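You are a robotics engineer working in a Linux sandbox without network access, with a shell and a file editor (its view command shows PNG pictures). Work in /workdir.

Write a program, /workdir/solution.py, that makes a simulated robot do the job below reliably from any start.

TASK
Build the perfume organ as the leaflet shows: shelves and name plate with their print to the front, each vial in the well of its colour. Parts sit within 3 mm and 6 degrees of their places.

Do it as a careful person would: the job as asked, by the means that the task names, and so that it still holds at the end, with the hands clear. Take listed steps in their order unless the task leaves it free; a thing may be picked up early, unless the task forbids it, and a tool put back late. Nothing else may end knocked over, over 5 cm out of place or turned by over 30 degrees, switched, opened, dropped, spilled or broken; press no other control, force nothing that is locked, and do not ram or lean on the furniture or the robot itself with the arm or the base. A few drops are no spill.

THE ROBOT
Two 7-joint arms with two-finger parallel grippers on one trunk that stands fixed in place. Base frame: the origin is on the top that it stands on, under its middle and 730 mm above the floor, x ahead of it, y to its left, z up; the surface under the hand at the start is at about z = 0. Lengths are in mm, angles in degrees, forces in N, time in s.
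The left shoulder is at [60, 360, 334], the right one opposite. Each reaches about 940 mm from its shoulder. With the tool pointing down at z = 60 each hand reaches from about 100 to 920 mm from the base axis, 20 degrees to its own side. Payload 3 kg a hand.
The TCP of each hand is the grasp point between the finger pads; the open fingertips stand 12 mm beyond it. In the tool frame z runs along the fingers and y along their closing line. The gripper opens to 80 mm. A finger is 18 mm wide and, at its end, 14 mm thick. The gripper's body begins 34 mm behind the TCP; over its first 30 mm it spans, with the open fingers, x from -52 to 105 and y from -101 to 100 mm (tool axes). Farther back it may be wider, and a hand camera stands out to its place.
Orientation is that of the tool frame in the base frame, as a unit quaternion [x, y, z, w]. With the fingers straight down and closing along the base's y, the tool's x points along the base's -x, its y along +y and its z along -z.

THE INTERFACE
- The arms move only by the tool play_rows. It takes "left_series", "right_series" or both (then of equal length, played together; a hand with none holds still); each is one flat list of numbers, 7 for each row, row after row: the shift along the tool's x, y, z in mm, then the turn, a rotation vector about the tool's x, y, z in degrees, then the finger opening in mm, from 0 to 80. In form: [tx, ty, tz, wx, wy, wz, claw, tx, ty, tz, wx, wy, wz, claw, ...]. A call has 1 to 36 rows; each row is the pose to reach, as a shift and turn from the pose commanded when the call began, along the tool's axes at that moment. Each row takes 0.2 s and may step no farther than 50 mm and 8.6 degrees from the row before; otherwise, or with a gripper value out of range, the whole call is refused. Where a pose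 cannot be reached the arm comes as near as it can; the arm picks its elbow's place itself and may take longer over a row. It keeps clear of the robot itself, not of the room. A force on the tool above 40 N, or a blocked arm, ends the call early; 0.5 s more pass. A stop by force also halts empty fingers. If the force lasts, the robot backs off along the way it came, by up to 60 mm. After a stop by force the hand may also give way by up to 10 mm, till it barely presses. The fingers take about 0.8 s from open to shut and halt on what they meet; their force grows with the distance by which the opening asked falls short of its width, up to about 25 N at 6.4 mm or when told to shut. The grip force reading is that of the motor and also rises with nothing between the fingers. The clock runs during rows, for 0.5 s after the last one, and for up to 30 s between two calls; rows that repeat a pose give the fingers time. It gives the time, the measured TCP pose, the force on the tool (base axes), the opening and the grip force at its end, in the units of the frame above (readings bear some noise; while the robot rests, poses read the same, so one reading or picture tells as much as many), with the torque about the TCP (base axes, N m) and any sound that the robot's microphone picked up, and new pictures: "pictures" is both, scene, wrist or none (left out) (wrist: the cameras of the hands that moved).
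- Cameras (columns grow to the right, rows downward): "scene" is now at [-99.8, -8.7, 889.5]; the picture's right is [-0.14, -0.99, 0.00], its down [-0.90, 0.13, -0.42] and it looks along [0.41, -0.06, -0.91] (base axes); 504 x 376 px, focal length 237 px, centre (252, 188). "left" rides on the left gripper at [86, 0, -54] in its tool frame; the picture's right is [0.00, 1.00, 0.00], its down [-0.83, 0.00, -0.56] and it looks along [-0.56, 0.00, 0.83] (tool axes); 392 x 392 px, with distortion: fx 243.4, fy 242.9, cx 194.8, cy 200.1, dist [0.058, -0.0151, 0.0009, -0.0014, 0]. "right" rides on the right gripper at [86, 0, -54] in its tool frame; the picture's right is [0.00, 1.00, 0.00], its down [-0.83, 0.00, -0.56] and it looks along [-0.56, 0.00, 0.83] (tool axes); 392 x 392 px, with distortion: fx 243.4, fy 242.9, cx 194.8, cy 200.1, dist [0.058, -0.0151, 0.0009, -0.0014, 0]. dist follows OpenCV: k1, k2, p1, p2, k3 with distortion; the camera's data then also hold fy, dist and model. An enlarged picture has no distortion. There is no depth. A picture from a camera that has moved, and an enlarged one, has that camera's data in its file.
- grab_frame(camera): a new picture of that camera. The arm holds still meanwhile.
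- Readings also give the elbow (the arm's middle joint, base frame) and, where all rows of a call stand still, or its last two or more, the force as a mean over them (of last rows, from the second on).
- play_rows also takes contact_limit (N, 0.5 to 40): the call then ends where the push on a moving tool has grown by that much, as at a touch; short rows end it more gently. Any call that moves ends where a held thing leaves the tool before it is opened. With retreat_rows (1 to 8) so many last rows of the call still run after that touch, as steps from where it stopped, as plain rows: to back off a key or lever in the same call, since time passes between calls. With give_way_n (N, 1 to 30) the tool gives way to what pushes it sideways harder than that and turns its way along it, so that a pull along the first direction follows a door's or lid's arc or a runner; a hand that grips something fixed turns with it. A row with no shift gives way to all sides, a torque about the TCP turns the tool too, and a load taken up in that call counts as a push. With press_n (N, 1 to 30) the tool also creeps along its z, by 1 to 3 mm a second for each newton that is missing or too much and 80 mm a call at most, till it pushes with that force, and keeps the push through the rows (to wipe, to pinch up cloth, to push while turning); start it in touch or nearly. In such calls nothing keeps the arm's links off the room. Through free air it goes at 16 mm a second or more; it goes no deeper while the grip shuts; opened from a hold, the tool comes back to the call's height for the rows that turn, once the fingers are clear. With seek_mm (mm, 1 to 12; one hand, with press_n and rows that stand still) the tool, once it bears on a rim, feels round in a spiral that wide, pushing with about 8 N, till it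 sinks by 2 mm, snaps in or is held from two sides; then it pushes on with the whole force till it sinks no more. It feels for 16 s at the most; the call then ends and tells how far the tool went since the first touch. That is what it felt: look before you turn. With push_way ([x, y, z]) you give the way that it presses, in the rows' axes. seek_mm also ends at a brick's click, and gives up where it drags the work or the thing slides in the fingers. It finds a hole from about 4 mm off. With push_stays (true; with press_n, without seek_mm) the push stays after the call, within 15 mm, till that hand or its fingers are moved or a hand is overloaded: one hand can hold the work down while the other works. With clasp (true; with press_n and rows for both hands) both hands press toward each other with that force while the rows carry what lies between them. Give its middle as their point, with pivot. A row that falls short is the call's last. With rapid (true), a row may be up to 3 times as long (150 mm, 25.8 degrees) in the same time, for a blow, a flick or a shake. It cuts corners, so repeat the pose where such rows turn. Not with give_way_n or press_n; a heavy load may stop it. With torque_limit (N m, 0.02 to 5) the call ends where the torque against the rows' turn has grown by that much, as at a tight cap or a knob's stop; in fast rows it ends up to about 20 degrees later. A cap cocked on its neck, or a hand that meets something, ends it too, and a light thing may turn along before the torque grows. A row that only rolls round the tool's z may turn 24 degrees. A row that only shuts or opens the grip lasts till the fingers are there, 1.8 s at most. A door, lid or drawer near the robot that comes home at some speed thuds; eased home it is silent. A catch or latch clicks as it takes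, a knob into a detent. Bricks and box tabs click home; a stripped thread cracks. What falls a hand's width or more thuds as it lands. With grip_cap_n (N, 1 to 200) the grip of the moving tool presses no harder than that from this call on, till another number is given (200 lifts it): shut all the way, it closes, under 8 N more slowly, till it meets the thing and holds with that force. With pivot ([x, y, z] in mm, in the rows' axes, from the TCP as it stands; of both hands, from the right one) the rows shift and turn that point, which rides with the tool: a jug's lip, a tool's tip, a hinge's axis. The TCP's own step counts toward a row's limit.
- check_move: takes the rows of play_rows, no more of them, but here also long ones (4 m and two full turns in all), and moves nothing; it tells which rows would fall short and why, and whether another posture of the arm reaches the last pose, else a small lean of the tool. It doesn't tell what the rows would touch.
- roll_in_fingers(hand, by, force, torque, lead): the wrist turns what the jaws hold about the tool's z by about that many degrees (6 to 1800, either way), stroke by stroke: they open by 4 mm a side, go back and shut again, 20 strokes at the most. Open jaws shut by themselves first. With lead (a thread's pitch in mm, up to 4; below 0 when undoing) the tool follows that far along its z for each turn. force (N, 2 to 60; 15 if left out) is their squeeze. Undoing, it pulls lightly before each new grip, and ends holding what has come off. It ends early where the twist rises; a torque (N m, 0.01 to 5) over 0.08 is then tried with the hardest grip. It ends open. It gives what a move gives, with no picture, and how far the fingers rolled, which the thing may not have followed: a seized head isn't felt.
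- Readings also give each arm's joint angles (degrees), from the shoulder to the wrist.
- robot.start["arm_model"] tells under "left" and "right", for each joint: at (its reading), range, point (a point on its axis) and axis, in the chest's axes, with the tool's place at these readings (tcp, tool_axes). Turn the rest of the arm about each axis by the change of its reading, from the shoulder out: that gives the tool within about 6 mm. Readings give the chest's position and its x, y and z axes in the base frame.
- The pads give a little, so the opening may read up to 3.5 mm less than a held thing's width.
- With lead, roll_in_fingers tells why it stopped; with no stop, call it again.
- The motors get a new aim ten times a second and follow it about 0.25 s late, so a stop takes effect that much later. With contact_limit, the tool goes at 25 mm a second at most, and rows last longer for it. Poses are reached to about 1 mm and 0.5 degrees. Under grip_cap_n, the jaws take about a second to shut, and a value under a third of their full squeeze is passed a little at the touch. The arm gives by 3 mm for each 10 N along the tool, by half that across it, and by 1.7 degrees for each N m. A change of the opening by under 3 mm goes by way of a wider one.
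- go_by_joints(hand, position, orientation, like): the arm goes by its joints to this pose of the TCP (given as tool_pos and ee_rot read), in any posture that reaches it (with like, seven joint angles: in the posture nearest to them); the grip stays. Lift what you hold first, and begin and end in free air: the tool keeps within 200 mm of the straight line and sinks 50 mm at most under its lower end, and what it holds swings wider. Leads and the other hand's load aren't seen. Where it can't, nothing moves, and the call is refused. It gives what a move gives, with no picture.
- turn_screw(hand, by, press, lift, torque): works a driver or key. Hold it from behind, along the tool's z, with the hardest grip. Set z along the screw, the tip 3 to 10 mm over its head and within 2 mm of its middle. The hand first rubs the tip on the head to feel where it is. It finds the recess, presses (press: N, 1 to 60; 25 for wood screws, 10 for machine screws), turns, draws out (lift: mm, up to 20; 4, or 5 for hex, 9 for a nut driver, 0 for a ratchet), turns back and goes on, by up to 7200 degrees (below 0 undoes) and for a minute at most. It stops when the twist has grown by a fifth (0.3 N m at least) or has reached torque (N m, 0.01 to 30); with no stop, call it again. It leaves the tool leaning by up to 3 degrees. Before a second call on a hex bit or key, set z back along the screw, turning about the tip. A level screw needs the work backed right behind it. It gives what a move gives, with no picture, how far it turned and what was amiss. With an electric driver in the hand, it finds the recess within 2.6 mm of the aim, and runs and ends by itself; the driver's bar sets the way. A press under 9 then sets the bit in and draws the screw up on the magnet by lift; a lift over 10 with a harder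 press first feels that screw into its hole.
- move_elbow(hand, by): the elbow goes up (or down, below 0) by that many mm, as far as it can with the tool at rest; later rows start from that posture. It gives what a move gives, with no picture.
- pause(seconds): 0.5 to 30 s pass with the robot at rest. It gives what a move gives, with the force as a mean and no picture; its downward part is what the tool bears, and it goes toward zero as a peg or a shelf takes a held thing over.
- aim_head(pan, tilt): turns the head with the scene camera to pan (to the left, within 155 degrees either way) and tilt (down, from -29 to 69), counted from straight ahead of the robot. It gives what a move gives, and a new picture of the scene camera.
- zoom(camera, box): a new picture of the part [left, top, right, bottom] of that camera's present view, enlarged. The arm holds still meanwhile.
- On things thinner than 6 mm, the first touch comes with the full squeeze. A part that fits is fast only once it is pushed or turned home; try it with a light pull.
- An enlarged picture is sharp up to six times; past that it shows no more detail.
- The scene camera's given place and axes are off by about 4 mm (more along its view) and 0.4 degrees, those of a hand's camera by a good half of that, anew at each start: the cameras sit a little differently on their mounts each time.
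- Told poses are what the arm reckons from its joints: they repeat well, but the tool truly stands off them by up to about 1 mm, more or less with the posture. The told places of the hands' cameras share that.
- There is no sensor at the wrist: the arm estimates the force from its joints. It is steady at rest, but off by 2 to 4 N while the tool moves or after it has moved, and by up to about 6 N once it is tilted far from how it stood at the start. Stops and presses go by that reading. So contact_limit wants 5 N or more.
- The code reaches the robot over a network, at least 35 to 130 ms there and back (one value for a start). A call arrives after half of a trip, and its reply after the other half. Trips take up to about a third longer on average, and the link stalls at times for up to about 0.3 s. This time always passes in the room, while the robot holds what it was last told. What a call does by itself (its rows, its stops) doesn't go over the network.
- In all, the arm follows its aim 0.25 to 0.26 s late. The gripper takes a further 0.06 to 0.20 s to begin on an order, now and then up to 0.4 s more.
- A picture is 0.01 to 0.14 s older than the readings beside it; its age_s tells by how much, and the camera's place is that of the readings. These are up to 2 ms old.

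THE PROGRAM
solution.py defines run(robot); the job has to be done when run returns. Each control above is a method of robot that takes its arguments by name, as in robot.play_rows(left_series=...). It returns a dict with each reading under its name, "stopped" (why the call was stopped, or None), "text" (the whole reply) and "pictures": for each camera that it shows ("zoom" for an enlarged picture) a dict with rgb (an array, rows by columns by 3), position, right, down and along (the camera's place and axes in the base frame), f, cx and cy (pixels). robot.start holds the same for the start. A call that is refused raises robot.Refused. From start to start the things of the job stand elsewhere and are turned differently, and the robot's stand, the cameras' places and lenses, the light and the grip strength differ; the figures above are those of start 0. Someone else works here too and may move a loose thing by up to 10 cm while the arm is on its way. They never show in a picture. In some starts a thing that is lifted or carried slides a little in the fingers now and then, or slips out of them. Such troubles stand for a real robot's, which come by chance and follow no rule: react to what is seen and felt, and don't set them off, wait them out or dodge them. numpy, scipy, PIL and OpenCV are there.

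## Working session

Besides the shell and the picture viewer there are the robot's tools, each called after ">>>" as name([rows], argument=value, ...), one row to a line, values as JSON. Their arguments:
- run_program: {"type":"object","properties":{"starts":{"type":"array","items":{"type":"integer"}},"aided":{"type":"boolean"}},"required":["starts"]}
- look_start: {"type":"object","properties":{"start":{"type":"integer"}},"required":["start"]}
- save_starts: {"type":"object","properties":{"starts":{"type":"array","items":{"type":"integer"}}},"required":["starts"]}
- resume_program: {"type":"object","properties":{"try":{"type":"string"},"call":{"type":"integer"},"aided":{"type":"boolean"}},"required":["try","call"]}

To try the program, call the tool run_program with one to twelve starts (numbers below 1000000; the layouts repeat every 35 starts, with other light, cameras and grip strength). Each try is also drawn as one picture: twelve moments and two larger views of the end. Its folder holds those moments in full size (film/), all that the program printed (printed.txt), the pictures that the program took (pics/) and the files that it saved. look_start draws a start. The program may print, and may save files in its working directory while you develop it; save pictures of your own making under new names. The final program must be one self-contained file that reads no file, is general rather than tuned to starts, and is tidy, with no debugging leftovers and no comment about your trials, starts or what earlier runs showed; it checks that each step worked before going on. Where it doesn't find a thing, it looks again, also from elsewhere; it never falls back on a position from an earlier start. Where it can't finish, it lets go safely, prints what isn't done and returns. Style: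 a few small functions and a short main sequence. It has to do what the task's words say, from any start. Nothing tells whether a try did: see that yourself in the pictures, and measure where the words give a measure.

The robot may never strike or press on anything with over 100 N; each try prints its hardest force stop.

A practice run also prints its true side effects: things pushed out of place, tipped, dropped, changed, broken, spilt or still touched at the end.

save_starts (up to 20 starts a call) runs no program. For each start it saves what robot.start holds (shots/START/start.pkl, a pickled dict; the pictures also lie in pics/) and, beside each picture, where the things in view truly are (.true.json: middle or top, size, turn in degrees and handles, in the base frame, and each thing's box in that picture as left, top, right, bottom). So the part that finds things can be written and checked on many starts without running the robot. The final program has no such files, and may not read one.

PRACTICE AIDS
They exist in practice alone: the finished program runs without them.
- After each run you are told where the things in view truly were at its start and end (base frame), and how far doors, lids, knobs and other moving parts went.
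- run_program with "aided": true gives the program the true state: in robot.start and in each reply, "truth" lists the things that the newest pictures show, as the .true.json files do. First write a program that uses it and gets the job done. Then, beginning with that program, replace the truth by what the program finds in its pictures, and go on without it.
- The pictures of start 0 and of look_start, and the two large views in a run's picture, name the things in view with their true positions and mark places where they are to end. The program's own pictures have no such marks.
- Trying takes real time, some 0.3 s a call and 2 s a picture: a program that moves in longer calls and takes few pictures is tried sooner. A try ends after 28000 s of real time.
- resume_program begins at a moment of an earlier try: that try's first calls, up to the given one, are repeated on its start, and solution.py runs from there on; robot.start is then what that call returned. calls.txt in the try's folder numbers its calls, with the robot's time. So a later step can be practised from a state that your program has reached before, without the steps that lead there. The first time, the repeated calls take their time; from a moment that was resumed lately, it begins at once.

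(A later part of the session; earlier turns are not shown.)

View /workdir/dev/m77b.png

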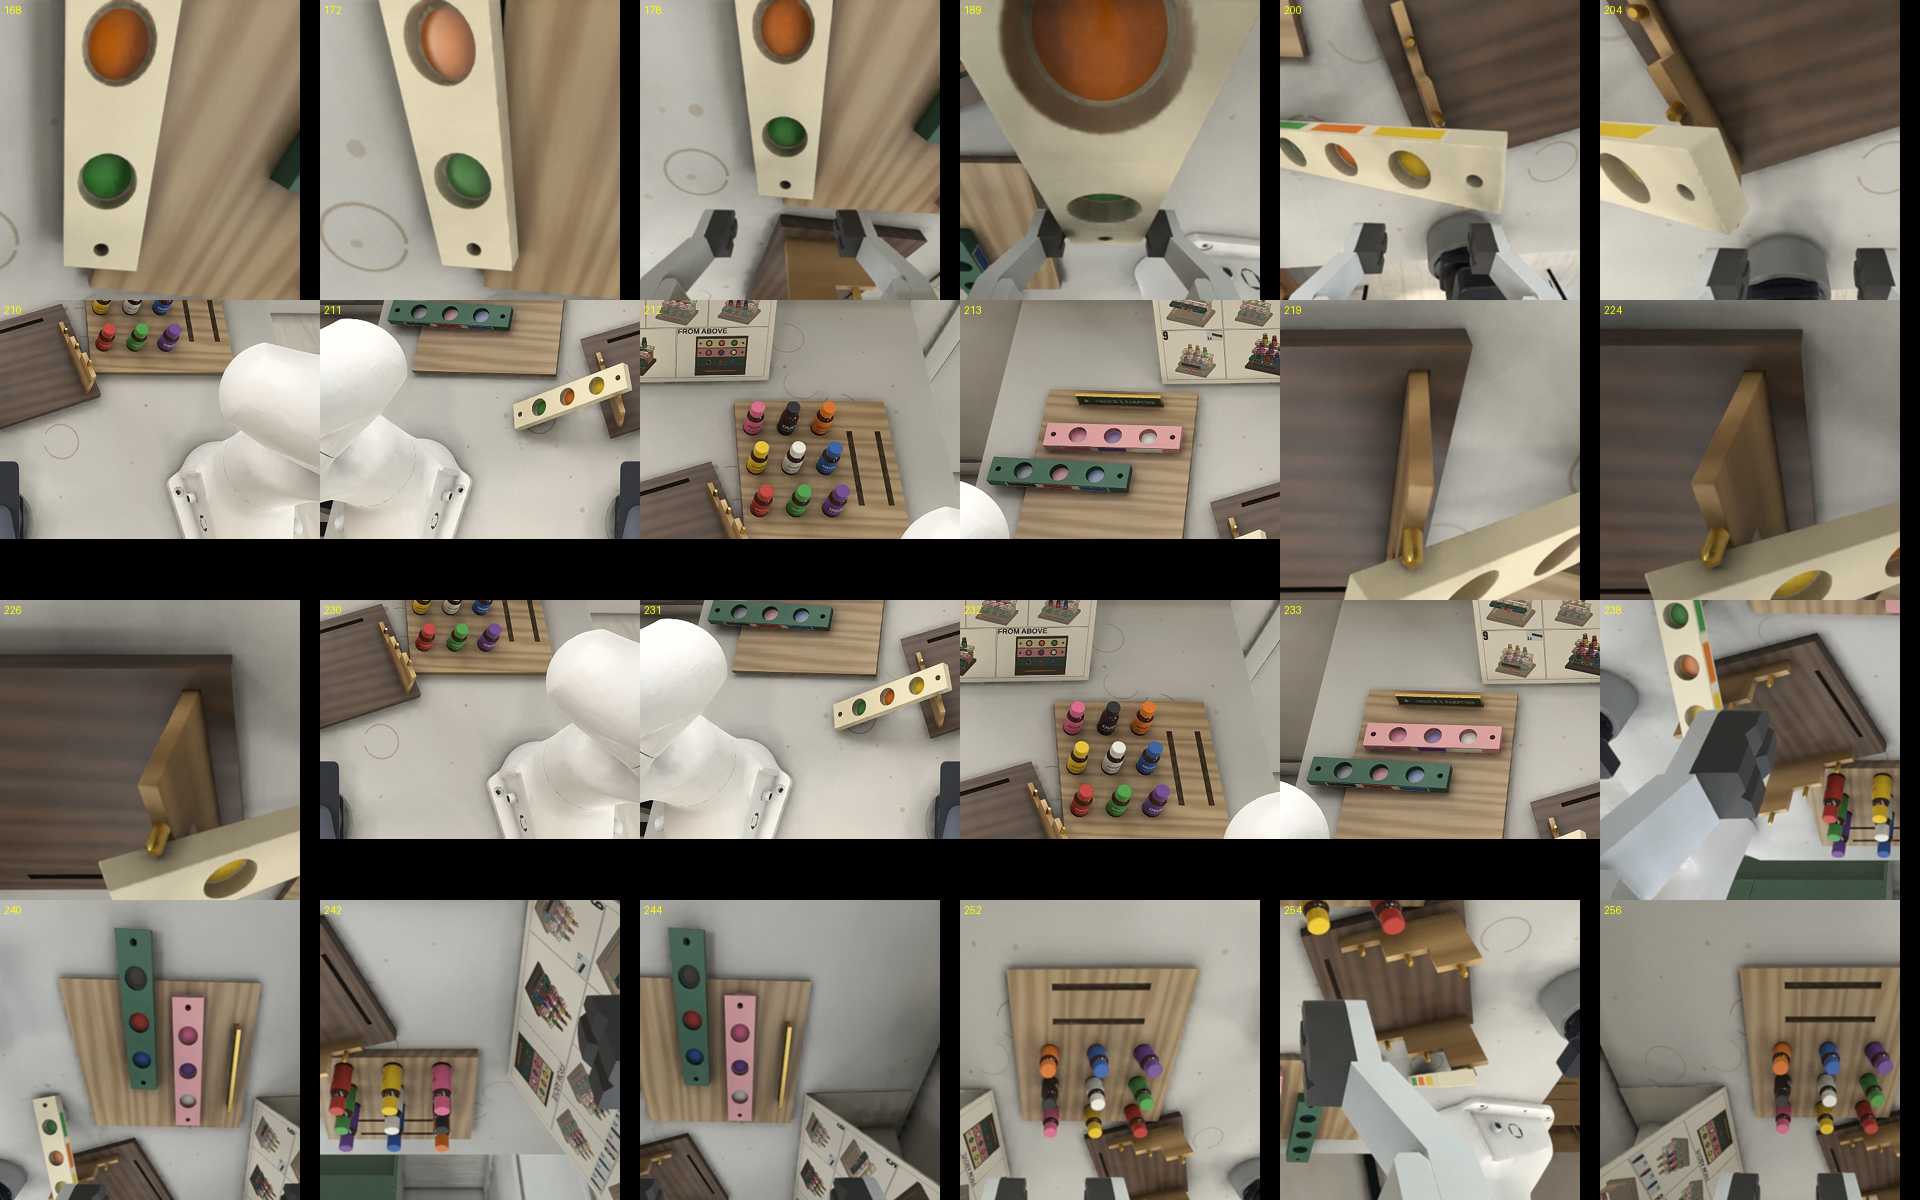

